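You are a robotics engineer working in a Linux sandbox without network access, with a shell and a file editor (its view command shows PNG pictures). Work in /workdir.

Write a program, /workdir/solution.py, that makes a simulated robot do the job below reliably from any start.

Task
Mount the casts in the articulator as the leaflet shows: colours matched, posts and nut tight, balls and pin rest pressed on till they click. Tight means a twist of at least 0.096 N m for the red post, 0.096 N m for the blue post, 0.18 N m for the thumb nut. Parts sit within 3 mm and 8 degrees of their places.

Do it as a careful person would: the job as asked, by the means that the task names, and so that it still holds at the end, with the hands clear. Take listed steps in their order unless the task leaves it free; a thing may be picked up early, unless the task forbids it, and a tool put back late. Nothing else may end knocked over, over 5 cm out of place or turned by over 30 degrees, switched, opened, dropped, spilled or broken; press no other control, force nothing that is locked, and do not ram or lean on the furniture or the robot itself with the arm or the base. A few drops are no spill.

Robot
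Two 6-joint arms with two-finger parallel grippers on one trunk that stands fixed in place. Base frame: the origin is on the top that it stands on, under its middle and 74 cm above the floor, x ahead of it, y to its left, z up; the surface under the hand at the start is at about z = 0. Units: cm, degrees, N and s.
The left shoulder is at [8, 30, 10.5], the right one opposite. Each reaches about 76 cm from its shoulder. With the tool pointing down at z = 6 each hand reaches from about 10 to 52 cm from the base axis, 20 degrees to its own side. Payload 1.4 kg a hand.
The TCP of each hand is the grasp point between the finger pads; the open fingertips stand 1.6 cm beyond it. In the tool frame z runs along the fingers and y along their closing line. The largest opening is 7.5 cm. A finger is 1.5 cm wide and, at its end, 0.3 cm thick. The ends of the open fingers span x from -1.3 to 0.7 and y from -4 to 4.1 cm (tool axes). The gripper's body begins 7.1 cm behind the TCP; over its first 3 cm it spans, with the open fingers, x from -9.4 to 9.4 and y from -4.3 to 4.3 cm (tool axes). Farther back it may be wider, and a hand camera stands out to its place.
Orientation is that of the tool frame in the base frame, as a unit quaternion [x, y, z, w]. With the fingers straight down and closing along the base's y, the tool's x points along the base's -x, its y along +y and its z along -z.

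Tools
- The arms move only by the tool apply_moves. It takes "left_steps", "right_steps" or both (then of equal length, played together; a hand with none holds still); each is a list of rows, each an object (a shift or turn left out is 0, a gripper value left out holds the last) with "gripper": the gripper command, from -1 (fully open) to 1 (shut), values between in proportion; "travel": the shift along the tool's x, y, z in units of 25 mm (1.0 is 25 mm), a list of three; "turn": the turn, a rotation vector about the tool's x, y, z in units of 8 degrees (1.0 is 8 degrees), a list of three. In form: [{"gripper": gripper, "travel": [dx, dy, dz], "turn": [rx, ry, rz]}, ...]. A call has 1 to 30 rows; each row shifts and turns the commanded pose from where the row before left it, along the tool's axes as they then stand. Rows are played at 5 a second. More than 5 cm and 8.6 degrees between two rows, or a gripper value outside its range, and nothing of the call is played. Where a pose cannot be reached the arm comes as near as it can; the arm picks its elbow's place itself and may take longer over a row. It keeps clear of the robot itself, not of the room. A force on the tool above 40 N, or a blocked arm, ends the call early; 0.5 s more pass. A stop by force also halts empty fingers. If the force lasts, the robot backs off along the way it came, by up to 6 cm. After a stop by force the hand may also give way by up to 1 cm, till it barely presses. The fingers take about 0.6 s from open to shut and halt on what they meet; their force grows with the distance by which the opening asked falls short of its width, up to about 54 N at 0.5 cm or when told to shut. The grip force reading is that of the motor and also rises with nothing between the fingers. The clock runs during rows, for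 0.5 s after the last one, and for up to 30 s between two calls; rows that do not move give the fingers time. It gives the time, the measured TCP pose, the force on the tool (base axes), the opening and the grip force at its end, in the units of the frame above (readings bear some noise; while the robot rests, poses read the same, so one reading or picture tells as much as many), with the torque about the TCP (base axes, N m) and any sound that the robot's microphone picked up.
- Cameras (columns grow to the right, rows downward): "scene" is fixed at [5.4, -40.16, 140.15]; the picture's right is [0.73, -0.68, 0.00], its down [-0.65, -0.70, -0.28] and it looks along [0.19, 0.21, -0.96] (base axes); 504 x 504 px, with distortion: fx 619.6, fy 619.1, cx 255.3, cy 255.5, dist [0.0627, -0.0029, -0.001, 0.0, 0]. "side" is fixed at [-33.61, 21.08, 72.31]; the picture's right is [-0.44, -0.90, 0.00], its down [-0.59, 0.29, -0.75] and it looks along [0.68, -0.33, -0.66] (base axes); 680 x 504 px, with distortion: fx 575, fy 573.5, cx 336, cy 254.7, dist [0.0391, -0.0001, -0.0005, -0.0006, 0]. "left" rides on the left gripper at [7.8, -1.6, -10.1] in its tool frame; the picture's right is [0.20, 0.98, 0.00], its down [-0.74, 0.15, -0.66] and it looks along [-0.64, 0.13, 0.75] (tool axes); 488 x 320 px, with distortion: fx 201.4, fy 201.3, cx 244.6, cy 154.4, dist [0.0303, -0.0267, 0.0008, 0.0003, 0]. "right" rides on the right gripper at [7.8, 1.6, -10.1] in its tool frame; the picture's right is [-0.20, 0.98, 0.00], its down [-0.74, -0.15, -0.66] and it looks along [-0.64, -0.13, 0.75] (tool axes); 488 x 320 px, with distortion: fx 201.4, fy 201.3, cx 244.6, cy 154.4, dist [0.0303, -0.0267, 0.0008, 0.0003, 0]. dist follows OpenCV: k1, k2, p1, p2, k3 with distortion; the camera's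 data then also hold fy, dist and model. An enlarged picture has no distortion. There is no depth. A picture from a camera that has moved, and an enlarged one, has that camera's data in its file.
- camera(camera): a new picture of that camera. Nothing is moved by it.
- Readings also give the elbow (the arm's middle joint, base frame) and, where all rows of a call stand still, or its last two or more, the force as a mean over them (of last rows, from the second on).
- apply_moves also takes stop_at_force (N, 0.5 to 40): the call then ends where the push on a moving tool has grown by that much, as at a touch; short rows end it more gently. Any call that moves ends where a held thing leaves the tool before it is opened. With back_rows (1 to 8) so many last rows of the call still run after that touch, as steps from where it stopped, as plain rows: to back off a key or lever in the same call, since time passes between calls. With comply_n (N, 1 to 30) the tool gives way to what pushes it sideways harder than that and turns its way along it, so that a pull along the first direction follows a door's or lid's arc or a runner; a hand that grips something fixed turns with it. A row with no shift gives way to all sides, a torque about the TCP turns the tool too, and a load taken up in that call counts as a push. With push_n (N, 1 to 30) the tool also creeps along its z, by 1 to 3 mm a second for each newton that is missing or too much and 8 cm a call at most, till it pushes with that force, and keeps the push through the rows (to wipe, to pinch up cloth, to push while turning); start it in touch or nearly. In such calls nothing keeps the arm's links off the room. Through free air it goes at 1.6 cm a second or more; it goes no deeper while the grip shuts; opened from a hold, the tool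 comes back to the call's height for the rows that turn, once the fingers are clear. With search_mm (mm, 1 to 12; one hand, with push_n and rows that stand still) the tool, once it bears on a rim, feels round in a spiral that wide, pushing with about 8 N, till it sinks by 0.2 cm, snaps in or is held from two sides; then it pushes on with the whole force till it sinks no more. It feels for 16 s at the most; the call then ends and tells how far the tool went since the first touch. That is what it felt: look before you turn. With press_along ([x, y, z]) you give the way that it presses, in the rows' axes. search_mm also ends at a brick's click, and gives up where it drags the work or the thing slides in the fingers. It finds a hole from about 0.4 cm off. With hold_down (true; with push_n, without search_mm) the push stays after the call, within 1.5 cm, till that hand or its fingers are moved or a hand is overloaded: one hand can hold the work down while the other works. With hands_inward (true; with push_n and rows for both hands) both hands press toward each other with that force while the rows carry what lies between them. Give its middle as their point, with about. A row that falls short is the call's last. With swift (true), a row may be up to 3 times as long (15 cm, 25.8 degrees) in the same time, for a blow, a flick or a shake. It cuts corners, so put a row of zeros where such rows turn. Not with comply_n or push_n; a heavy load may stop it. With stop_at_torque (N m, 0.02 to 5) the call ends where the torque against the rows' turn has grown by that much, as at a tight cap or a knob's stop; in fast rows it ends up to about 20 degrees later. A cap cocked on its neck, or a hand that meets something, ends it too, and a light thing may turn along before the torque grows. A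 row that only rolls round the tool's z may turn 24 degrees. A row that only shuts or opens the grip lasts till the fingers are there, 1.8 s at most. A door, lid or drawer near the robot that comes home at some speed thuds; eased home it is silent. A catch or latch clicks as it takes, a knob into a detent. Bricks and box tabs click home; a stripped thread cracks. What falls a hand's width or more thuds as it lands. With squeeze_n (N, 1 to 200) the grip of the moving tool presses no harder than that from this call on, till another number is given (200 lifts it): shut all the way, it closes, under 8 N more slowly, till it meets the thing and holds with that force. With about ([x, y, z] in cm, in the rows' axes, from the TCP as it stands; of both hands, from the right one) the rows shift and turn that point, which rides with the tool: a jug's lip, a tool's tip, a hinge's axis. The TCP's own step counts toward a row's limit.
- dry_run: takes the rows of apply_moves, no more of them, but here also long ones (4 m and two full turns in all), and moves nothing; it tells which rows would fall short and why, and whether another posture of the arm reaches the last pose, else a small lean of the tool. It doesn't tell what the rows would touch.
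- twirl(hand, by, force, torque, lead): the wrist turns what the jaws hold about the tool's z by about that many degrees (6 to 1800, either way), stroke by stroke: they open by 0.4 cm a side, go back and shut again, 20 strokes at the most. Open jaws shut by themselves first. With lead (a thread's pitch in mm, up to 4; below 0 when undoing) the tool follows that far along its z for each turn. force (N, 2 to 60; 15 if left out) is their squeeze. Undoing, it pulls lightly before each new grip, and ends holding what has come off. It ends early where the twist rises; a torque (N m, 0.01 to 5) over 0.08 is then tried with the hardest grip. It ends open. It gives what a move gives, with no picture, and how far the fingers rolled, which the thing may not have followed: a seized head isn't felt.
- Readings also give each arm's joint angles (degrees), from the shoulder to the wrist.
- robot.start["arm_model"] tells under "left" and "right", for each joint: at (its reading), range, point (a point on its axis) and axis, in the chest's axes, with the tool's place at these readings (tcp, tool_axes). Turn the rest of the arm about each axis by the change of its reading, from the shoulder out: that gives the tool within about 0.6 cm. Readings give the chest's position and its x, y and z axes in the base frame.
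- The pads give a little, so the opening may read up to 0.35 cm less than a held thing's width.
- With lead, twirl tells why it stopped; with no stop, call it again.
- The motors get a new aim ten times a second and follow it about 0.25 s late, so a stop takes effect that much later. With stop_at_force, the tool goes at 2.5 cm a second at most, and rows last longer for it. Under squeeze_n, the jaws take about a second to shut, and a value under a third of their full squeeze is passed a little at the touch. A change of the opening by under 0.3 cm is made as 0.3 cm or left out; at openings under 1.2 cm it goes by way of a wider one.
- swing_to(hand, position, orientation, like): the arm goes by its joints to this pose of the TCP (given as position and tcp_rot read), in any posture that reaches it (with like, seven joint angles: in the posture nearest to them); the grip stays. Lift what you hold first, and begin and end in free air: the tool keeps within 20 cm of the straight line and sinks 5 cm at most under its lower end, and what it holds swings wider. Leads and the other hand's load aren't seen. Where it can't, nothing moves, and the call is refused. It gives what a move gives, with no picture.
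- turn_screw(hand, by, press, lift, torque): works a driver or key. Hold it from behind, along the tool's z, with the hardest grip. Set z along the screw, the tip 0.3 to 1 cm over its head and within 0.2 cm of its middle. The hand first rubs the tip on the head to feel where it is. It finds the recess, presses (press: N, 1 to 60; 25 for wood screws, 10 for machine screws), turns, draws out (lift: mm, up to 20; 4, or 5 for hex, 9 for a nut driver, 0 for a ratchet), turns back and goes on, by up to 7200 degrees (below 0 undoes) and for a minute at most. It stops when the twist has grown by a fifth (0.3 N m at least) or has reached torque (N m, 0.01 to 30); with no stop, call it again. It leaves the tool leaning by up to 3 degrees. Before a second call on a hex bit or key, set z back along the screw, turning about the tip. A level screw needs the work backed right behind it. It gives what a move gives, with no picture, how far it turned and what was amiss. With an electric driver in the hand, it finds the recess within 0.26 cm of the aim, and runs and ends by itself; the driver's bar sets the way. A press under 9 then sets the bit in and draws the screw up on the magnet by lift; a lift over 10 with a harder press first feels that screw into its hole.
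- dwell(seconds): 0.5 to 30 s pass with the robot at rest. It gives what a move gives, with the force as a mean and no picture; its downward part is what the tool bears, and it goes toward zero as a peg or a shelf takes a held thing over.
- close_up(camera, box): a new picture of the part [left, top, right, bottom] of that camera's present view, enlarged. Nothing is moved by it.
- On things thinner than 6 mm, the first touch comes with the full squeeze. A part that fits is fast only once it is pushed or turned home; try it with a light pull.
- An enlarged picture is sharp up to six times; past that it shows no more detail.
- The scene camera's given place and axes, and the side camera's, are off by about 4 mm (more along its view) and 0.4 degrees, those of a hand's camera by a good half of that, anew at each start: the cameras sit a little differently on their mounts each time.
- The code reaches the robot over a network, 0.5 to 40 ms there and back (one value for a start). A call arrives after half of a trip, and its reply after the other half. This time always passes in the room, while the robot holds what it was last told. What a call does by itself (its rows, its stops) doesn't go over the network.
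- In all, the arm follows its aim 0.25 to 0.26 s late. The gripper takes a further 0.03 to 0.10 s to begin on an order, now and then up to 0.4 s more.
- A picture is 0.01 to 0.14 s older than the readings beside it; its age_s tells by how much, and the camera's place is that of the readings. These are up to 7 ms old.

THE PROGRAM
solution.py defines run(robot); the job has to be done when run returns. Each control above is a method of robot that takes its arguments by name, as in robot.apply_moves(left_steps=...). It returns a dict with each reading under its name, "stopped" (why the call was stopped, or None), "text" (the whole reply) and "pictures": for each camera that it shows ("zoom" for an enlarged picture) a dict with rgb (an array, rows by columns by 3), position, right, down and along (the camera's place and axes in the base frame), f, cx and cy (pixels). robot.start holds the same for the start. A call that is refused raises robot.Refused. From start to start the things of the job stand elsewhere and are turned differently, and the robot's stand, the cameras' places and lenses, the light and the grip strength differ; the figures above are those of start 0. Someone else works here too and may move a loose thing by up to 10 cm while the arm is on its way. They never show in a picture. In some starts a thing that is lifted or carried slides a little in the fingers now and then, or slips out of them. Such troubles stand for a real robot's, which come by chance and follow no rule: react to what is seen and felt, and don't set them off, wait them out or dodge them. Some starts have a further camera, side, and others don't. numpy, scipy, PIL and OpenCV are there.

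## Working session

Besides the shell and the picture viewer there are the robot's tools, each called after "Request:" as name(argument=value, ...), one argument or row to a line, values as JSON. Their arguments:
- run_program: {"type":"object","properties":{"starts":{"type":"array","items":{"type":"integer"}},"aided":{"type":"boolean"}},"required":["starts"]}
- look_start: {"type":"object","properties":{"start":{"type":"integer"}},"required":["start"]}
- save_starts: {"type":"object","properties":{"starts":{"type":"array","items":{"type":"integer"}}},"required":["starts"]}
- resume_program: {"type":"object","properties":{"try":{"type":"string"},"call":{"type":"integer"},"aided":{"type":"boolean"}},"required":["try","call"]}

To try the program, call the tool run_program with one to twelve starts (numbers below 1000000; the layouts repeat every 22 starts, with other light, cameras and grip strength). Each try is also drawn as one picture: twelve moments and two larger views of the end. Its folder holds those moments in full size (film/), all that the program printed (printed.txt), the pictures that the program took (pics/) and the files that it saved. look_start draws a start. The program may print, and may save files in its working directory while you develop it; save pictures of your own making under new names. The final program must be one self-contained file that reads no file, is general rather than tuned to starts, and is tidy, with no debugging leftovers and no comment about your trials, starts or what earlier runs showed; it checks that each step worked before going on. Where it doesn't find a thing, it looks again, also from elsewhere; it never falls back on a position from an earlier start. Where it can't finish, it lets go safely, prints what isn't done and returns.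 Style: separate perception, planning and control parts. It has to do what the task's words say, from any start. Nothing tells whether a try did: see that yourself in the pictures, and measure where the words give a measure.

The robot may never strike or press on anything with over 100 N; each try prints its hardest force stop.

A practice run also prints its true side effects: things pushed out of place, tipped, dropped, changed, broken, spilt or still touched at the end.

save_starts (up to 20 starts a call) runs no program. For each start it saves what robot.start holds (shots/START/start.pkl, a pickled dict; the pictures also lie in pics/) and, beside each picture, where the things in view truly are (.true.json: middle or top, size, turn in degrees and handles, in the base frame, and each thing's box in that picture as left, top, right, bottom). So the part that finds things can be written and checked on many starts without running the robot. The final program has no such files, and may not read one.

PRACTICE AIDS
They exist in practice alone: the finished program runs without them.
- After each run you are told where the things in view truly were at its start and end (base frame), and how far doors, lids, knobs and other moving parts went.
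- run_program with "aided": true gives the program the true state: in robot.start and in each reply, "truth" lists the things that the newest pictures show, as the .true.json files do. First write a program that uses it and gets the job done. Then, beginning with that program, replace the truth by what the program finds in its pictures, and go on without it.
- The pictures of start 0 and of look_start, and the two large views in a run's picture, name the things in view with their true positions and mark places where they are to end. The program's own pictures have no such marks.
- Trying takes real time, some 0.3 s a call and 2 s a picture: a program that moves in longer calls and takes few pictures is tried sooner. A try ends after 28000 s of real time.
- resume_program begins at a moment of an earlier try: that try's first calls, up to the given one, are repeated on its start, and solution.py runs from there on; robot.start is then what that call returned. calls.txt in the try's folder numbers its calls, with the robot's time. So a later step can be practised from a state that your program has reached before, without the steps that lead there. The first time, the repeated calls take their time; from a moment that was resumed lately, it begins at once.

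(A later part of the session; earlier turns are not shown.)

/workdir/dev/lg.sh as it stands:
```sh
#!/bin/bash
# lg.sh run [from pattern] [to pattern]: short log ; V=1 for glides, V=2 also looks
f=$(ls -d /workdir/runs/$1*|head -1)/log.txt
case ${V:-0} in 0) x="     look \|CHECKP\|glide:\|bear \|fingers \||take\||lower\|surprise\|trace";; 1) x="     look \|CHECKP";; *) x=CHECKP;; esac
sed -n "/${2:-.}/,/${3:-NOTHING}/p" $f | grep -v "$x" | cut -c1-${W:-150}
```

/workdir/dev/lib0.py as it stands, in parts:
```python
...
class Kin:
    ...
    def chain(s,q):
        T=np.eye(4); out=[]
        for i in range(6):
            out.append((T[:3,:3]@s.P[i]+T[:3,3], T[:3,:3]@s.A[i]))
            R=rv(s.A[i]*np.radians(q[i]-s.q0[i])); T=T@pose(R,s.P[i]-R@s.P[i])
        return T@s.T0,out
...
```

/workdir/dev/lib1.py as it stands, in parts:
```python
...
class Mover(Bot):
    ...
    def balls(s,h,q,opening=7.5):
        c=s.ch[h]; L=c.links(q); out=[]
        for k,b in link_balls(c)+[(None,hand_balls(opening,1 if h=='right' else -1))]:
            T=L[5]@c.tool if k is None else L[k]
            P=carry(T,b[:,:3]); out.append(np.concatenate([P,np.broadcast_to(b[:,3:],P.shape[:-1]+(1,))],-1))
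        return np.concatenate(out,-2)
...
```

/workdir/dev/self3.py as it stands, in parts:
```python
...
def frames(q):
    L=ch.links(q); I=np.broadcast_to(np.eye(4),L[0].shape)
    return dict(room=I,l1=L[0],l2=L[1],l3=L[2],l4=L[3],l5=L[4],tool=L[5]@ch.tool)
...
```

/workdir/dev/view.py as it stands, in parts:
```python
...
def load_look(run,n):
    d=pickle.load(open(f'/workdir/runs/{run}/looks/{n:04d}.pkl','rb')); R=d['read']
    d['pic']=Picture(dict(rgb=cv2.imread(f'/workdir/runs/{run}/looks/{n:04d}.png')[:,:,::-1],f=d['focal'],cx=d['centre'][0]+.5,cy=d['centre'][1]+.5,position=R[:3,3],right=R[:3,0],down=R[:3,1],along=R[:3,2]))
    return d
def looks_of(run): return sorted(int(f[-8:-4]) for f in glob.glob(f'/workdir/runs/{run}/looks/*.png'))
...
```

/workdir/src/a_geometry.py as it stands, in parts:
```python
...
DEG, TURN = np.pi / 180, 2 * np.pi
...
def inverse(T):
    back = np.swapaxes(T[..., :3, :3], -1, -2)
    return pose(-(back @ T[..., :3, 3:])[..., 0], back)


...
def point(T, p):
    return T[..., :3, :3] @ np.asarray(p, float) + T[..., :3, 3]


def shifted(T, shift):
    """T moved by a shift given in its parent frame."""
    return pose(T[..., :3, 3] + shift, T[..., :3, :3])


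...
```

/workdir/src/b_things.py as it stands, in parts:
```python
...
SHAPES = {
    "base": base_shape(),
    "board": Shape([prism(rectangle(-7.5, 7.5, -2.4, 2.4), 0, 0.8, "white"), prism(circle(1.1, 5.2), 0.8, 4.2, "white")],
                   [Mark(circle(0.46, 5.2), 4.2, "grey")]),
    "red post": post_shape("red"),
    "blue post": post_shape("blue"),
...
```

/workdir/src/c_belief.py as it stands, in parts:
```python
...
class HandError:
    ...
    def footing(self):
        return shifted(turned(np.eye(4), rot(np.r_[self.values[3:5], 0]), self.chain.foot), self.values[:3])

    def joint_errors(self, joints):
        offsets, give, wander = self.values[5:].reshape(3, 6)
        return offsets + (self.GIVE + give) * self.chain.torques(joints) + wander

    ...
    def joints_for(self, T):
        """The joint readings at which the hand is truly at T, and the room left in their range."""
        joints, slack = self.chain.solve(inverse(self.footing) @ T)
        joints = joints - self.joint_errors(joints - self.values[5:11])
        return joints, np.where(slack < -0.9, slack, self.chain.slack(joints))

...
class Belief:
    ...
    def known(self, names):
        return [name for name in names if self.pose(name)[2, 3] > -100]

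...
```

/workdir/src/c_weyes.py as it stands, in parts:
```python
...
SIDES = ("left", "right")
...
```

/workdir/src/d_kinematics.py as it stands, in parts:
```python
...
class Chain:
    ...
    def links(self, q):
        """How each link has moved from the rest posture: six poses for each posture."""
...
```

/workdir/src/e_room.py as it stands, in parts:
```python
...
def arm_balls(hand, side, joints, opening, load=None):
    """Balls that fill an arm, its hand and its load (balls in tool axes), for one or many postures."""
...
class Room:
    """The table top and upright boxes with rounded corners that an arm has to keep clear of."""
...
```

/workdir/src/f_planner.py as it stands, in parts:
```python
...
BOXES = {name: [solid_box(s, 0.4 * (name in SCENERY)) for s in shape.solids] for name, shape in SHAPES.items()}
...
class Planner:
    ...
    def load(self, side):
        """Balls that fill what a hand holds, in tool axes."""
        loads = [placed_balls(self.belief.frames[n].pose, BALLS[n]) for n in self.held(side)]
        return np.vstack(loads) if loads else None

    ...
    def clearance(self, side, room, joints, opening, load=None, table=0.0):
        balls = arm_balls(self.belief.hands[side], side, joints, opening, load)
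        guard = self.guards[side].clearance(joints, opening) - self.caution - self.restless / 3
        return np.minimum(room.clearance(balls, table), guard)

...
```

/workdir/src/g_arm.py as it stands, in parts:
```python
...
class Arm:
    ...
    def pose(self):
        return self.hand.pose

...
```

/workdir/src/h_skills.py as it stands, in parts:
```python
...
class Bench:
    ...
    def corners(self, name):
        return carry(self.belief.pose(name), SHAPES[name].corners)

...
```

View /workdir/pics/m1.png

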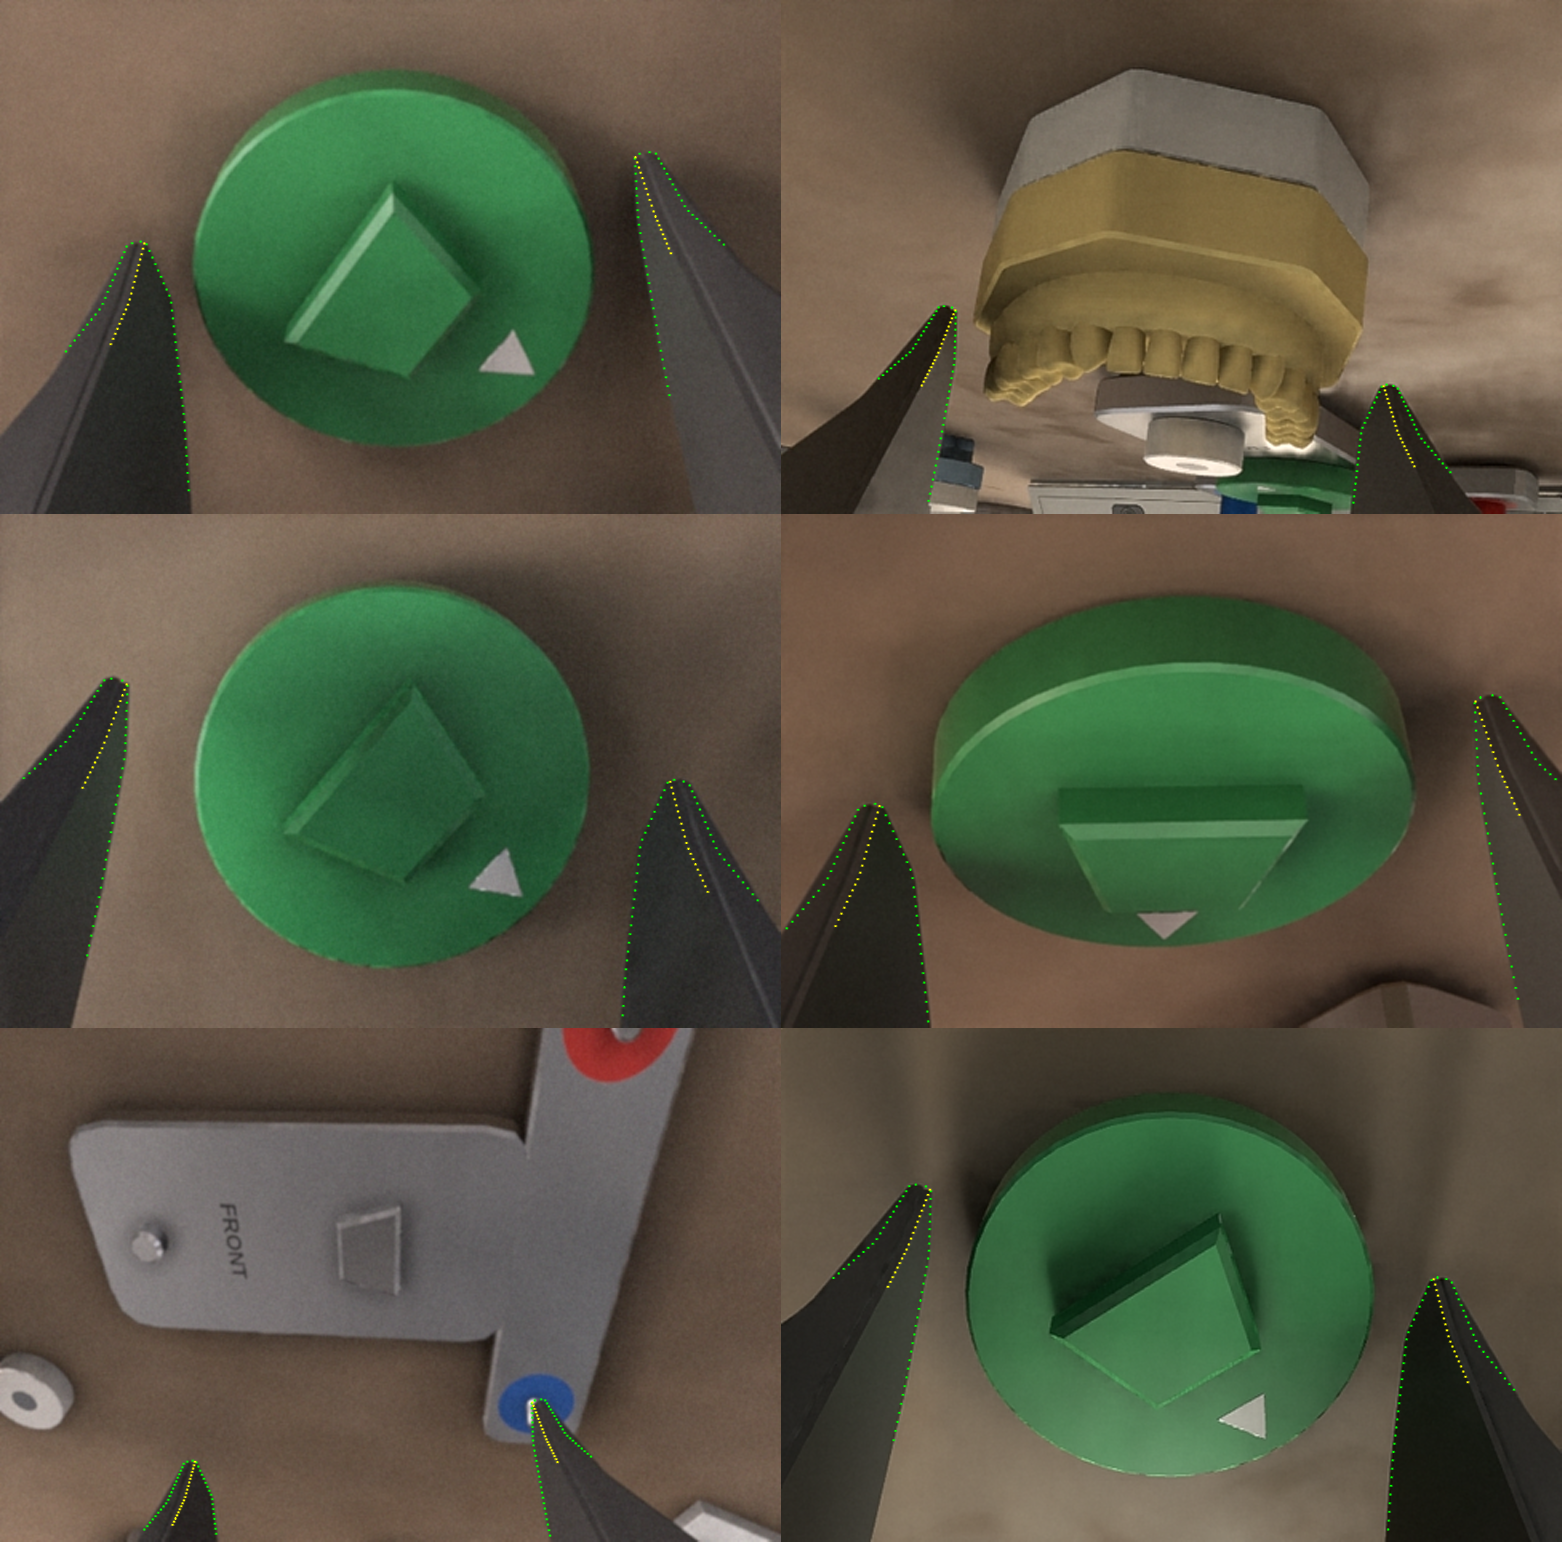

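```bash
cd /workdir; sed -n 1,125p src/e_room.py; grep -n "PAD\|TIP" src/*.py | cut -c1-90
```

```text
def _finger_balls():
    """Balls (x, y outward from the pad, z, radius) that fill one finger, in tool axes."""
    balls = []
    for z, left, thick in ((1.45, -1.0, 0.3), (1.0, -1.4, 0.42), (0.5, -1.85, 0.56), (0.0, -2.3, 0.7),
                           (-0.7, -3.0, 0.95), (-1.5, -3.9, 1.25), (-2.4, -5.2, 1.7), (-3.4, -7.0, 2.2),
                           (-4.7, -9.4, 2.4)):
        r = thick / 2
        count = int(min(5, np.ceil((0.55 - left) / (2.2 * r)) + 1))
        balls += [(x, r, z, r) for x in np.linspace(left + r, 0.55 - r, count)]
    return np.array(balls)


FINGER_BALLS = _finger_balls()


def hand_balls(opening, camera_side):
    """Balls (x, y, z, radius) that fill the hand with its camera, in tool axes."""
    fingers = [(FINGER_BALLS + (0, opening / 2, 0, 0)) * (1, side, 1, 1) for side in (1, -1)]
    body = [(x, y, -6.7, 1.5) for x in (-8.0, -5.6, -3.2, -0.7) for y in (-3.0, -1.0, 1.0, 3.0)]
    body += [(-4.56, 0, z, 3.4) for z in (-10.0, -13.0, -16.0)] + [(-8.0, 0, -9.7, 2.2)]
    body += [(x, camera_side * (x + 2) / 6.5, -11.7, 0.9) for x in (0.0, 2.0, 4.0, 6.0)]
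    body += [(8.6, camera_side * 1.75, -11.0, 2.4)]
    return np.vstack(fingers + [body])


@functools.cache
def link_balls(chain):
    """Balls that fill the arm's links at the rest posture: (link, balls) pairs."""
    _, shoulder, elbow, pitch, yaw, _ = chain.points
    upward = unit(np.cross(pitch - elbow, chain.axes[1]))
    knee = elbow + 4.5 * upward + 4 * unit(pitch - elbow)

    def row(a, b, count, radius):
        return np.c_[np.linspace(a, b, count), np.full(count, radius)]

    return [(1, row(shoulder + 0.3 * (elbow - shoulder), elbow, 5, 4.6)),
            (2, row(knee, pitch, 7, 4.3)),
            (3, row((pitch + yaw) / 2, yaw, 2, 4.3)),
            (4, row(chain.wrist, chain.wrist, 1, 3.8))]


def placed_balls(T, balls):
    centres = carry(T, balls[..., :3])
    return np.concatenate([centres, np.broadcast_to(balls[..., 3:], centres.shape[:-1] + (1,))], -1)


def arm_balls(hand, side, joints, opening, load=None):
    """Balls that fill an arm, its hand and its load (balls in tool axes), for one or many postures."""
    links = hand.footing @ np.array(hand.chain.links(joints + hand.joint_errors(hand.joints)))
    tool = links[5] @ hand.chain.tool
    balls = [placed_balls(links[k], b) for k, b in link_balls(hand.chain)]
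    balls.append(placed_balls(tool, hand_balls(opening, 1 if side == "right" else -1)))
    return np.concatenate(balls + ([] if load is None else [placed_balls(tool, load)]), -2)


class Room:
    """The table top and upright boxes with rounded corners that an arm has to keep clear of."""

    def __init__(self, boxes):
        poses, self.halves, self.rounding = (np.array(column, np.float32) for column in zip(*boxes))
        self.frames, self.centres = inverse(poses).astype(np.float32), poses[:, :3, 3]
        self.sizes = norm(self.halves)

    def clearance(self, balls, table=0.0, most=5.0):
        """The least free space, up to most, around each set of balls (n x m x 4)."""
        centres, radii = balls[..., :3].astype(np.float32), balls[..., 3].astype(np.float32)
        least = np.minimum((centres[..., 2] - radii).min(-1) + table, most)
        low, high = (centres - radii[..., None]).min(1), (centres + radii[..., None]).max(1)
        away = norm(np.maximum(np.maximum(low[:, None] - self.centres, self.centres - high[:, None]), 0))
        for k, near in enumerate((away - self.sizes < most).T):
            if not near.any():
                continue
            over = np.abs(centres[near] @ self.frames[k, :3, :3].T + self.frames[k, :3, 3]) - self.halves[k]
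            dx, dy = over[..., 0] + self.rounding[k], over[..., 1] + self.rounding[k]
            flat = np.hypot(np.maximum(dx, 0), np.maximum(dy, 0)) + np.minimum(np.maximum(dx, dy), 0)
            flat -= self.rounding[k]
            tall = over[..., 2]
            distance = np.hypot(np.maximum(flat, 0), np.maximum(tall, 0)) + np.minimum(np.maximum(flat, tall), 0)
            least[near] = np.minimum(least[near], (distance - radii[near]).min(-1))
        return least


class Guard:
    """The robot halts an arm that comes near its own body; this tells how far postures stay from that."""
    FINGER = np.array([(0.1, 0, 0.6, 0.6), (0.1, 0.8, -2.9, 0.8), (-3.5, -0.5, -3.6, 2.2),
                       (-0.2, 1.6, -6.2, 1.2), (-4.4, 0.8, -6.8, 1.9), (-8, 1.2, -6.2, 1.5)])
    HAND = np.array([(8.6, 1.9, -11.3, 1.3), (7.1, 1.9, -10.3, 1.4), (-7.3, 1.8, -7.3, 2.2), (-7.3, -1.8, -7.3, 2.2),
                     (-4.6, 0, -9.5, 3.7), (-4.6, 0, -14.5, 3), (-4.6, 0, -17.5, 3)])

    def __init__(self, chain, side):
        self.chain, self.hand = chain, self.HAND * (1, 1 if side == "right" else -1, 1, 1)
        feet = [(pose(chain.foot * (1, side, 1)), (1.7, 8.8, 4.4), 0.1) for side in (1, -1)]
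        self.fixed = Room(feet + [(pose(), (1.9, 1.9, 7.2), 1.9), (MAST_POSE @ pose(40 * Z), (0.1, 0.1, 40), 0.1)])
        _, shoulder, elbow, pitch, yaw, _ = chain.points
        self.shoulder = np.array([(*shoulder, 5.0), (*chain.foot[:2], shoulder[2], 4.8)])
        self.upper = np.c_[shoulder + np.outer((0.15, 0.3, 0.45, 0.6), elbow - shoulder), (4.9, 3.9, 4.1, 3.0)]
        self.wrist = np.array([(*pitch, 4.3), (*yaw, 3.7)])

    def clearance(self, joints, opening):
        links = self.chain.links(joints)
        fingers = [(self.FINGER + (0, opening / 2, 0, 0)) * (1, side, 1, 1) for side in (1, -1)]
        hand = placed_balls(links[5] @ self.chain.tool, np.vstack([self.hand, *fingers]))
        arm = np.hstack([placed_balls(links[0], self.shoulder), placed_balls(links[1], self.upper)])[:, None]
        apart = norm(hand[:, :, None, :3] - arm[..., :3]) - hand[:, :, None, 3] - arm[..., 3]
        fixed = self.fixed.clearance(np.hstack([hand, placed_balls(links[3], self.wrist)]), np.inf, 8.0) - 2.5
        return np.minimum(apart.min((1, 2)), fixed)


JOINT_WEIGHTS = np.array([40.0, 40.0, 35.0, 25.0, 20.0, 14.0])


def joint_way(a, b, step=1.5):
    count = int(np.ceil(norm((b - a) * JOINT_WEIGHTS) / step)) + 1
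    return np.linspace(a, b, max(count, 2))


def find_route(start, goal, clearance, draw, margin):
    """Postures that lead from start to goal and keep a margin, except close to their ends."""
    ends = np.array([start, goal])
    at_ends = np.minimum(clearance(ends) - 0.15, margin)

    def free(a, b):
        way = joint_way(a, b)
        away = norm((way[:, None] - ends) * JOINT_WEIGHTS)
        needed = np.minimum((at_ends + 0.1 * away).min(1), margin)
src/f_planner.py:7:PAD = np.array([(x, 0, z) for z in np.arange(1.6, -1.6, -0.1) for x in 
src/f_planner.py:40:        pad = PAD @ lean.T
src/f_planner.py:53:            pad = PAD @ lean.T
src/h_skills.py:9:TIP = (-0.25, 0, 1.6)
src/h_skills.py:128:        over = self.corners(name)[:, 2].max() - carry(aim(), PAD)[:, 2
src/h_skills.py:262:        self.rise(arm, self.corners(name)[:, 2].max() - carry(arm.pose
src/h_skills.py:375:            arm.settle(aim(height), TIP, (0.1, 0.15), 3)
src/h_skills.py:379:                arm.bear_down(aim(-0.2), TIP, force)
```

```bash
cd /workdir; for s in 1 50 8; do echo == $s; sed -n '/PLACED nut/,$p' runs/036_start$s/log.txt | grep -E "sweep|stack yaw|sq 200|off centre|= upper arm|= orange" | cut -c1-118; done; for s in 4 50; do V=2 dev/lg.sh 036_start$s "do blue post" "plan leg" | head -12; done
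```

```text
== 1
[844 1032s]    sweep [right, grip(tilt -30), 2.51]
[939 1244s]    stack yaw -9.6 true -10
[945 1256s]    stroke -103 sq 200 push -2.0 Tz -0.070 togo 0.54 [12.1, 13.7] 3
[946 1256s]    stack yaw 2.1 true 3
[952 1270s]    stroke 144 sq 200 push 14.0 Tz 0.060 togo 0.14 [12.1, 13.7] 1
[957 1281s]    stroke 144 sq 200 push 14.0 Tz 0.590 togo -0.26 [12.0, 13.7] 1
[962 1287s]    stroke 50 sq 200 push 14.0 Tz 0.610 togo -0.40 [12.0, 13.7] 1
[963 1287s]    stack yaw 0.9 true 1
[972 1303s]    off centre [ 0.01  0.1  -0.  ]
[972 1303s]    = upper arm: true xy [0.03 0.05] z [10.8, 12.5] yaw 0 tilt 0 | belief [0.01 0.1  0.  ] yaw -0.2 tilt 0.
[972 1303s]    = orange plate: true xy [0.07 0.05] z [10.1, 13.2] yaw 2 tilt 0 | belief [0.13 0.06 0.03] yaw 1.0 tilt 
== 50
[739 894s]    sweep [left, grip(tilt -10), 3.46]
[809 1057s]    stack yaw -9.7 true -9
[815 1067s]    stroke -103 sq 200 push -2.0 Tz -0.070 togo 0.54 [12.1, 13.7] 5
[816 1067s]    stack yaw 3.1 true 5
[822 1085s]    stroke 198 sq 200 push 14.0 Tz 0.230 togo -0.01 [12.0, 13.7] 4
[827 1098s]    stroke 198 sq 200 push 14.0 Tz 0.650 togo -0.56 [12.0, 13.7] 4
[832 1105s]    stroke 50 sq 200 push 14.0 Tz 0.560 togo -0.70 [12.0, 13.7] 4
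[833 1105s]    stack yaw 3.2 true 4
[842 1124s]    off centre [-0.    0.11 -0.  ]
[842 1124s]    = upper arm: true xy [-0.02  0.04] z [10.8, 12.5] yaw 0 tilt 0 | belief [-0.    0.11  0.01] yaw 0.0 til
[842 1124s]    = orange plate: true xy [-0.06  0.05] z [10.1, 13.2] yaw 4 tilt 0 | belief [-0.04 -0.01 -0.01] yaw 0.4 
== 8
[829 970s]    sweep [left, grip(tilt -20), 2.83]
[917 1167s]    stack yaw -8.9 true -9
[923 1181s]    stroke -99 sq 200 push -2.0 Tz -0.030 togo 0.52 [12.1, 13.7] 1
[924 1181s]    stack yaw 0.7 true 1
[929 1193s]    stroke 162 sq 200 push 14.0 Tz 0.050 togo 0.07 [12.1, 13.7] 0
[934 1208s]    stroke 162 sq 200 push 14.0 Tz 0.540 togo -0.38 [12.0, 13.7] 0
[940 1219s]    stroke 50 sq 200 push 14.0 Tz 0.500 togo -0.51 [12.0, 13.7] 0
[941 1219s]    stack yaw 0.7 true 0
[950 1245s]    off centre [ 0.06  0.06 -0.  ]
[950 1245s]    = upper arm: true xy [0.11 0.04] z [10.8, 12.5] yaw 0 tilt 0 | belief [0.06 0.06 0.03] yaw -0.4 tilt 0.
[950 1245s]    = orange plate: true xy [0.16 0.04] z [10.1, 13.2] yaw 1 tilt 0 | belief [ 0.14 -0.08 -0.04] yaw 1.0 ti
[26 41s] do blue post
[27 41s] ||calibrate right
[29 49s]     look r base m0.17 l239 d3.82
[29 49s] |||TROUBLE in calibrate : the base is not where it was @ ['calibrate']
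[29 49s] |recover blue post the base is not where it was
[30 53s]    astray 34.08 -0.71 0.1
[31 54s]    fingers 7.5 0.1 {}
[32 55s] ||find [base]
[33 55s]    search scene 1 lost ['base']
[35 55s]    search right 1 lost []
[36 55s] ||calibrate right
[38 61s]     look r base m0.81 l204 d0.19
[22 37s] do blue post
[23 37s] ||calibrate right
[25 44s]     look r base m0.42 l293 d1.23
[25 44s] |||TROUBLE in calibrate : the base is not where it was @ ['calibrate']
[25 44s] |recover blue post the base is not where it was
[26 49s]    astray 26.33 -0.71 0.2
[27 50s]    fingers 7.49 0.0 {}
[28 51s] ||find [base]
[30 51s]    search scene 1 lost []
[31 51s] ||calibrate right
[33 55s]     look r base m0.74 l283 d0.29
[35 58s]     look r base m0.79 l214 d0.30
```

```bash
cd /workdir; sed -n 428,433p runs/036_start10/calls.txt | cut -c1-200; ls runs/036_start10/looks | grep pkl | awk -F. '$1>=423 && $1<=445' | tr '\n' ' '; cat > dev/t30.py <<'EOF'
import sys; sys.path.insert(0,'/workdir/dev')
from view import *
run=sys.argv[1]
for n in map(int,sys.argv[2].split(',')):
    d=load_look(run,n); b,op,_=pickle.loads(d['state'])
    for s in SIDES: h=b.hands[s]; print(n,s,(h.joints/DEG).round(0),h.pose[:3,3],'zaxis',h.pose[:3,2])
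EOF
python3 dev/t30.py 036_start10 427,429,441; grep -n "leant" runs/03*/log.txt | cut -c1-140 | head -8
```

```text
428 581.4 s apply_moves
429 581.4 s close_up
430 582.4 s apply_moves
431 583.4 s dwell
432 584.2 s apply_moves
433 585.3 s apply_moves
0425.pkl 0427.pkl 0429.pkl 0436.pkl 0438.pkl 0440.pkl 0442.pkl 0445.pkl 427 left [ 43.  -1. 127.  73. 101. -32.] [20.04 23.75  6.17] zaxis [-0.09  0.34 -0.94]
427 right [-16. -23. 106.  75.  90.  -0.] [ 25.62 -35.88  19.69] zaxis [ 0.37 -0.1  -0.92]
429 left [ 43.   2. 131.  67. 101. -32.] [20.05 23.79  3.66] zaxis [-0.08  0.34 -0.94]
429 right [-16. -23. 106.  75.  90.  -0.] [ 25.62 -35.87  19.69] zaxis [ 0.37 -0.1  -0.92]
runs/031_start9/log.txt:538:[675 611s]     > apply_moves {'left hand out of reach, approached as far as the arm can': "row 8 (row 8: the arm
runs/035_start2/log.txt:237:[305 480s]     > apply_moves {'the right forearm leant on something, up to 5 N': ''}
runs/035_start2/log.txt:238:[306 481s]     > apply_moves {'the right forearm leant on something, up to 5 N': ''}
runs/036_start10/log.txt:335:[430 582s]     > apply_moves {'the left forearm leant on something, up to 15 N': ''}
runs/036_start10/log.txt:338:[431 583s]     > dwell {'the left forearm leant on something, up to 14 N': ''}
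runs/036_start10/log.txt:340:[432 584s]     > apply_moves {'the left forearm leant on something, up to 12 N': ''}
runs/036_start10/log.txt:342:[433 585s]     > apply_moves {'the left forearm leant on something, up to 10 N': ''}Traceback (most recent call last):
  File "/workdir/dev/t30.py", line 5, in <module>
    d=load_look(run,n); b,op,_=pickle.loads(d['state'])
  File "/workdir/dev/view.py", line 8, in load_look
    d=pickle.load(open(f'/workdir/runs/{run}/looks/{n:04d}.pkl','rb')); R=d['read']
                  ~~~~^^^^^^^^^^^^^^^^^^^^^^^^^^^^^^^^^^^^^^^^^^^^^^^
FileNotFoundError: [Errno 2] No such file or directory: '/workdir/runs/036_start10/looks/0441.pkl'
```

```bash
cd /workdir; ls runs/035_start2/looks | grep pkl | awk -F. '$1>=300 && $1<=310' | tr '\n' ' '; cat > dev/t31.py <<'EOF'
import sys; sys.path.insert(0,'/workdir/dev')
from view import *
for r in sorted(glob.glob('/workdir/runs/03[56]_start*')):
    best=[]
    for n in looks_of(os.path.basename(r)):
        d=pickle.load(open(f'{r}/looks/{n:04d}.pkl','rb'))
        if d['camera']=='scene': continue
        h=pickle.loads(d['state'])[0].hands[d['camera']]; best.append((h.joints[2]/DEG,n,(h.joints/DEG).round(0),h.joint_errors(h.joints)[2]/DEG))
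    best.sort(key=lambda b:-b[0]); print(os.path.basename(r),[(b[1],b[2][1:4].tolist(),round(b[3],1)) for b in best[:2]])
print(h.chain.limits/DEG if hasattr(h.chain,'limits') else vars(h.chain).keys())
EOF
python3 dev/t31.py; sed -n 1,92p src/d_kinematics.py | grep -n "limit\|range\|slack" 
```

```text
0304.pkl 035_start0 [(127, [-13.0, 128.0, 65.0], np.float64(0.3)), (121, [-13.0, 127.0, 65.0], np.float64(0.3))]
035_start1 [(363, [-18.0, 147.0, 1.0], np.float64(-0.2)), (361, [-19.0, 146.0, 2.0], np.float64(-0.2))]
035_start16 [(259, [-44.0, 162.0, -6.0], np.float64(0.4)), (257, [-45.0, 161.0, -5.0], np.float64(0.4))]
035_start2 [(637, [-17.0, 144.0, 55.0], np.float64(0.3)), (634, [-20.0, 142.0, 59.0], np.float64(0.3))]
035_start3 [(574, [-20.0, 146.0, 56.0], np.float64(0.8)), (357, [-16.0, 143.0, 55.0], np.float64(0.2))]
035_start4 [(481, [-42.0, 158.0, 25.0], np.float64(-0.2)), (486, [-43.0, 155.0, 30.0], np.float64(-0.2))]
035_start5 [(554, [-18.0, 143.0, 49.0], np.float64(0.3)), (313, [-12.0, 143.0, 39.0], np.float64(0.2))]
035_start9 [(401, [-36.0, 151.0, 56.0], np.float64(0.1)), (398, [-36.0, 149.0, 59.0], np.float64(-0.0))]
036_start0 [(138, [-13.0, 127.0, 65.0], np.float64(0.2)), (144, [-13.0, 127.0, 66.0], np.float64(0.2))]
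036_start1 [(377, [-19.0, 147.0, 1.0], np.float64(-0.2)), (375, [-19.0, 147.0, 1.0], np.float64(-0.2))]
036_start10 [(442, [-14.0, 144.0, 57.0], np.float64(0.1)), (445, [-16.0, 142.0, 61.0], np.float64(0.1))]
036_start11 [(320, [-9.0, 140.0, 28.0], np.float64(0.3)), (318, [-11.0, 138.0, 32.0], np.float64(0.1))]
036_start4 [(343, [-27.0, 151.0, 70.0], np.float64(-0.7)), (341, [-28.0, 151.0, 70.0], np.float64(-0.6))]
036_start50 [(512, [-22.0, 152.0, 12.0], np.float64(-0.2)), (515, [-24.0, 150.0, 17.0], np.float64(-0.2))]
036_start51 [(406, [-21.0, 162.0, 10.0], np.float64(0.6)), (397, [-25.0, 160.0, 17.0], np.float64(0.4))]
036_start8 [(798, [-19.0, 144.0, 37.0], np.float64(0.3)), (801, [-21.0, 142.0, 42.0], np.float64(0.3))]
[[-148.  173.]
 [ -88.  118.]
 [   2.  175.]
 [ -88.   88.]
 [   2.  178.]
 [-118.  118.]]
20:        self.limits = np.array(model["range"])[JOINTS] * DEG
32:        for j in range(6):
52:        for j in range(5, 0, -1):
59:    def slack(self, q):
60:        return np.minimum(q - self.limits[:, 0], self.limits[:, 1] - q).min(-1)
63:        return np.clip(q, self.limits[:, 0] + margin, self.limits[:, 1] - margin)
66:        """Joint angles (elbow up) for tool poses, and how far they stay inside their range."""
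91:        slack = np.where(np.abs(cosine) < 1, self.slack(q), -np.abs(cosine))
92:        return (q[0], slack[0]) if single else (q, slack)
```

```bash
cd /workdir; cat > dev/t31.py <<'EOF'
import sys; sys.path.insert(0,'/workdir/dev')
from view import *
rows=[]
for r in sorted(glob.glob('/workdir/runs/03[56]_start*')):
    for n in looks_of(os.path.basename(r)):
        d=pickle.load(open(f'{r}/looks/{n:04d}.pkl','rb'))
        if d['camera']=='scene': continue
        h=pickle.loads(d['state'])[0].hands[d['camera']]; c=h.chain; q=h.joints+h.joint_errors(h.joints); q0=q.copy(); q0[0]=c.rest[0] if hasattr(c,'rest') else 0
        L=c.links(q0); P=[point(L[k],c.points[k])-c.foot for k in (2,3,4)]
        rows.append((P[1][0],os.path.basename(r),n,(q/DEG).round(0)[:5],P[1][[0,2]].round(1),P[2][[0,2]].round(1)))
rows.sort(key=lambda x:x[0]); seen={}
for x in rows:
    k=(x[1],x[2]//25); seen[k]=seen.get(k,0)+1
    if seen[k]<2 and len(seen)<14: print(*x[1:])
for x in rows:
    if (x[1],x[2]) in(('035_start2',304),('036_start10',429),('036_start10',427)): print('LEAN',*x[1:])
print(c.points-c.foot)
EOF
python3 dev/t31.py; V=2 dev/lg.sh 035_start2 "^.30[0-9] " "^.308 " | head -14
```

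```text
035_start4 476 [105. -44. 146.  42. 110.] [ 4.2 30.1] [ 7.7 26.3]
035_start4 474 [105. -43. 147.  42. 110.] [ 4.2 30. ] [ 7.7 26.2]
035_start9 77 [ -0. -37. 127.  88.  76.] [ 5.  37.8] [ 7.  30.5]
036_start4 745 [ -3. -34. 126.  59.  88.] [ 5.5 37.8] [ 8.8 33.2]
036_start4 724 [ -3. -25.  96.  80.  88.] [ 5.6 48. ] [ 8.9 43.4]
035_start9 728 [ -5. -30. 110.  70.  88.] [ 5.6 43.7] [ 9.  39.2]
035_start9 722 [ -5. -26.  98.  78.  88.] [ 5.7 47.4] [ 9.  42.9]
036_start4 312 [102. -31. 147.  77. 138.] [ 6.1 27.9] [ 7.1 19.8]
036_start4 326 [103. -29. 149.  74. 139.] [ 6.3 26.6] [ 7.2 18.5]
035_start9 127 [  6. -31. 140.  74.  80.] [ 6.4 30.7] [ 8.  23.1]
035_start4 297 [ 95. -31. 138.  88. 159.] [ 6.4 31.6] [ 7.2 23.4]
035_start9 122 [  5. -31. 140.  74.  80.] [ 6.4 30.7] [ 8.  23.1]
035_start9 346 [ 34. -29. 121.  82.  90.] [ 6.6 38.5] [ 8.8 31.5]
LEAN 036_start10 429 [ 44.   2. 131.  65. 100.] [25.  24.7] [26.4 16.4]
LEAN 036_start10 427 [ 44.  -0. 127.  72. 100.] [25.1 27.2] [26.5 18.9]
LEAN 035_start2 304 [ 51.  30. 105.  41.  54.] [35.3 20.3] [39.6 13.2]
[[ 0.    0.    6.41]
 [ 2.   -0.02 10.5 ]
 [13.49 -0.1  34.27]
 [38.66 -0.28 35.96]
 [42.45 -0.31 28.47]
 [38.42 -0.3  25.03]]
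[304 478s]      surprise blue ball as right sees it 223
[304 478s]      surprise blue ball as right sees it 223
[304 478s]      surprise blue ball as right sees it 222
[304 478s]      surprise blue ball as right sees it 219
[304 478s]      surprise blue ball as right sees it 214
[304 478s]      surprise blue ball as right sees it 201
[304 478s]      surprise blue ball as right sees it 175
[304 478s]      surprise blue ball as right sees it 131
[304 478s]     look r blue ball m0.82 l14 d0.20
[305 480s]     > apply_moves {'the right forearm leant on something, up to 5 N': ''}
[306 481s]     > apply_moves {'the right forearm leant on something, up to 5 N': ''}
[309 483s]   truth blue ball [19.7, 8.6, 0.9] yaw -45.0 tilt 108 [-0.4, 2.1] belief [22.13  7.99  0.89] yaw -43.0 tilt 90.0
[310 485s]    fingers 0.0 28.8 {'squeeze_n': 35}
[310 485s] |||TROUBLE in take : the fingers missed the blue ball @ ['take']
```

```bash
cd /workdir; cat > dev/t32.py <<'EOF'
import sys; sys.path.insert(0,'/workdir/dev')
from view import *
for run,n in (('036_start10',429),('035_start2',304)):
    d=load_look(run,n); b,op,_=pickle.loads(d['state']); side=d['camera']; h=b.hands[side]
    for dz in (0,1,1.9):
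        q=h.joints_for(shifted(h.pose,-dz*Z))[0]; balls=arm_balls(h,side,q,op[side]); res=[]
        for nm in b.known(SHAPES):
            room=Room([(b.pose(nm)@pose(c),hv,r) for c,hv,r in BOXES[nm]]); cl=room.clearance(balls[:,None],np.inf); k=cl.argmin()
            if cl[k]<2.5 and k<17: res.append((nm,int(k),round(float(cl[k]),2),balls[k].round(1).tolist()))
        print(run,dz,h.pose[2,3].round(1),res)
    links=h.footing@np.array(h.chain.links(h.joints+h.joint_errors(h.joints)))
    for nm in ('blue ball','red ball','blue post','red post','beam'):
        if b.frames[nm].parent=='base':
            top=point(b.pose(nm),(0,0,SHAPES[nm].corners[:,2].max()))
            print('  ',nm,'in link3 from yaw pt',point(inverse(links[3]),top)-h.chain.points[4],'link4 from wrist',point(inverse(links[4]),top)-h.chain.wrist)
print(h.chain.axes,h.chain.points,h.chain.wrist)
EOF
python3 dev/t32.py; ls runs/036_start10/film | head -20
```

```text
036_start10 0 3.7 [('blue ball', 13, 1.78, [25.1, 11.6, 16.5, 4.3]), ('green plate', 15, 1.12, [23.6, 24.4, 2.0, 0.2])]
036_start10 1 3.7 [('blue post', 13, 2.36, [25.1, 11.6, 15.5, 4.3]), ('blue ball', 13, 1.05, [25.1, 11.6, 15.5, 4.3]), ('green plate', 15, 0.59, [23.6, 24.4, 1.0, 0.2])]
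036_start10 1.9 3.7 [('blue post', 13, 1.68, [25.1, 11.6, 14.6, 4.3]), ('beam', 13, 1.96, [25.1, 11.6, 14.6, 4.3]), ('blue ball', 13, 0.47, [25.1, 11.6, 14.6, 4.3])]
   blue ball in link3 from yaw pt [ 5.68  0.09 -3.25] link4 from wrist [ 9.62 -0.51 -3.31]
   red ball in link3 from yaw pt [16.26  1.48 -0.24] link4 from wrist [20.2   1.45 -0.63]
   blue post in link3 from yaw pt [ 6.11  0.06 -4.72] link4 from wrist [10.05 -0.81 -4.75]
   red post in link3 from yaw pt [16.63  1.48 -1.71] link4 from wrist [20.57  1.19 -2.08]
   beam in link3 from yaw pt [11.65  0.75 -4.22] link4 from wrist [15.59 -0.01 -4.4 ]
035_start2 0 2.1 [('blue post', 13, 0.64, [32.1, 2.2, 13.4, 4.3]), ('beam', 13, 0.89, [32.1, 2.2, 13.4, 4.3])]
035_start2 1 2.1 [('blue post', 13, 0.1, [32.1, 2.2, 12.4, 4.3]), ('beam', 13, 0.13, [32.1, 2.2, 12.4, 4.3])]
035_start2 1.9 2.1 [('blue post', 13, -0.24, [32.1, 2.2, 11.5, 4.3]), ('beam', 13, -0.45, [32.1, 2.2, 11.5, 4.3])]
   blue post in link3 from yaw pt [-0.79 -4.08 -3.18] link4 from wrist [ 2.78 -6.24 -0.28]
   red post in link3 from yaw pt [ 9.23 -8.59 -4.31] link4 from wrist [ 12.77 -10.95  -0.38]
   beam in link3 from yaw pt [ 4.08 -6.27 -4.77] link4 from wrist [ 7.47 -9.12 -1.18]
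[[ 0.    0.    1.  ]
 [ 0.28  0.96  0.  ]
 [ 0.28  0.96  0.  ]
 [ 0.28  0.96  0.  ]
 [-0.96  0.28  0.03]
 [-0.03  0.01 -1.  ]] [[  5.99 -30.01   6.41]
 [  7.91 -30.57  10.5 ]
 [ 18.98 -33.82  34.25]
 [ 43.15 -40.9   35.71]
 [ 46.73 -41.96  28.2 ]
 [ 42.85 -40.8   24.79]] [ 42.94 -40.85  28.31]
00_0s.png
01_35s.png
02_87s.png
03_128s.png
04_184s.png
05_297s.png
06_417s.png
07_637s.png
08_744s.png
09_870s.png
10_1072s.png
11_1221s.png
```

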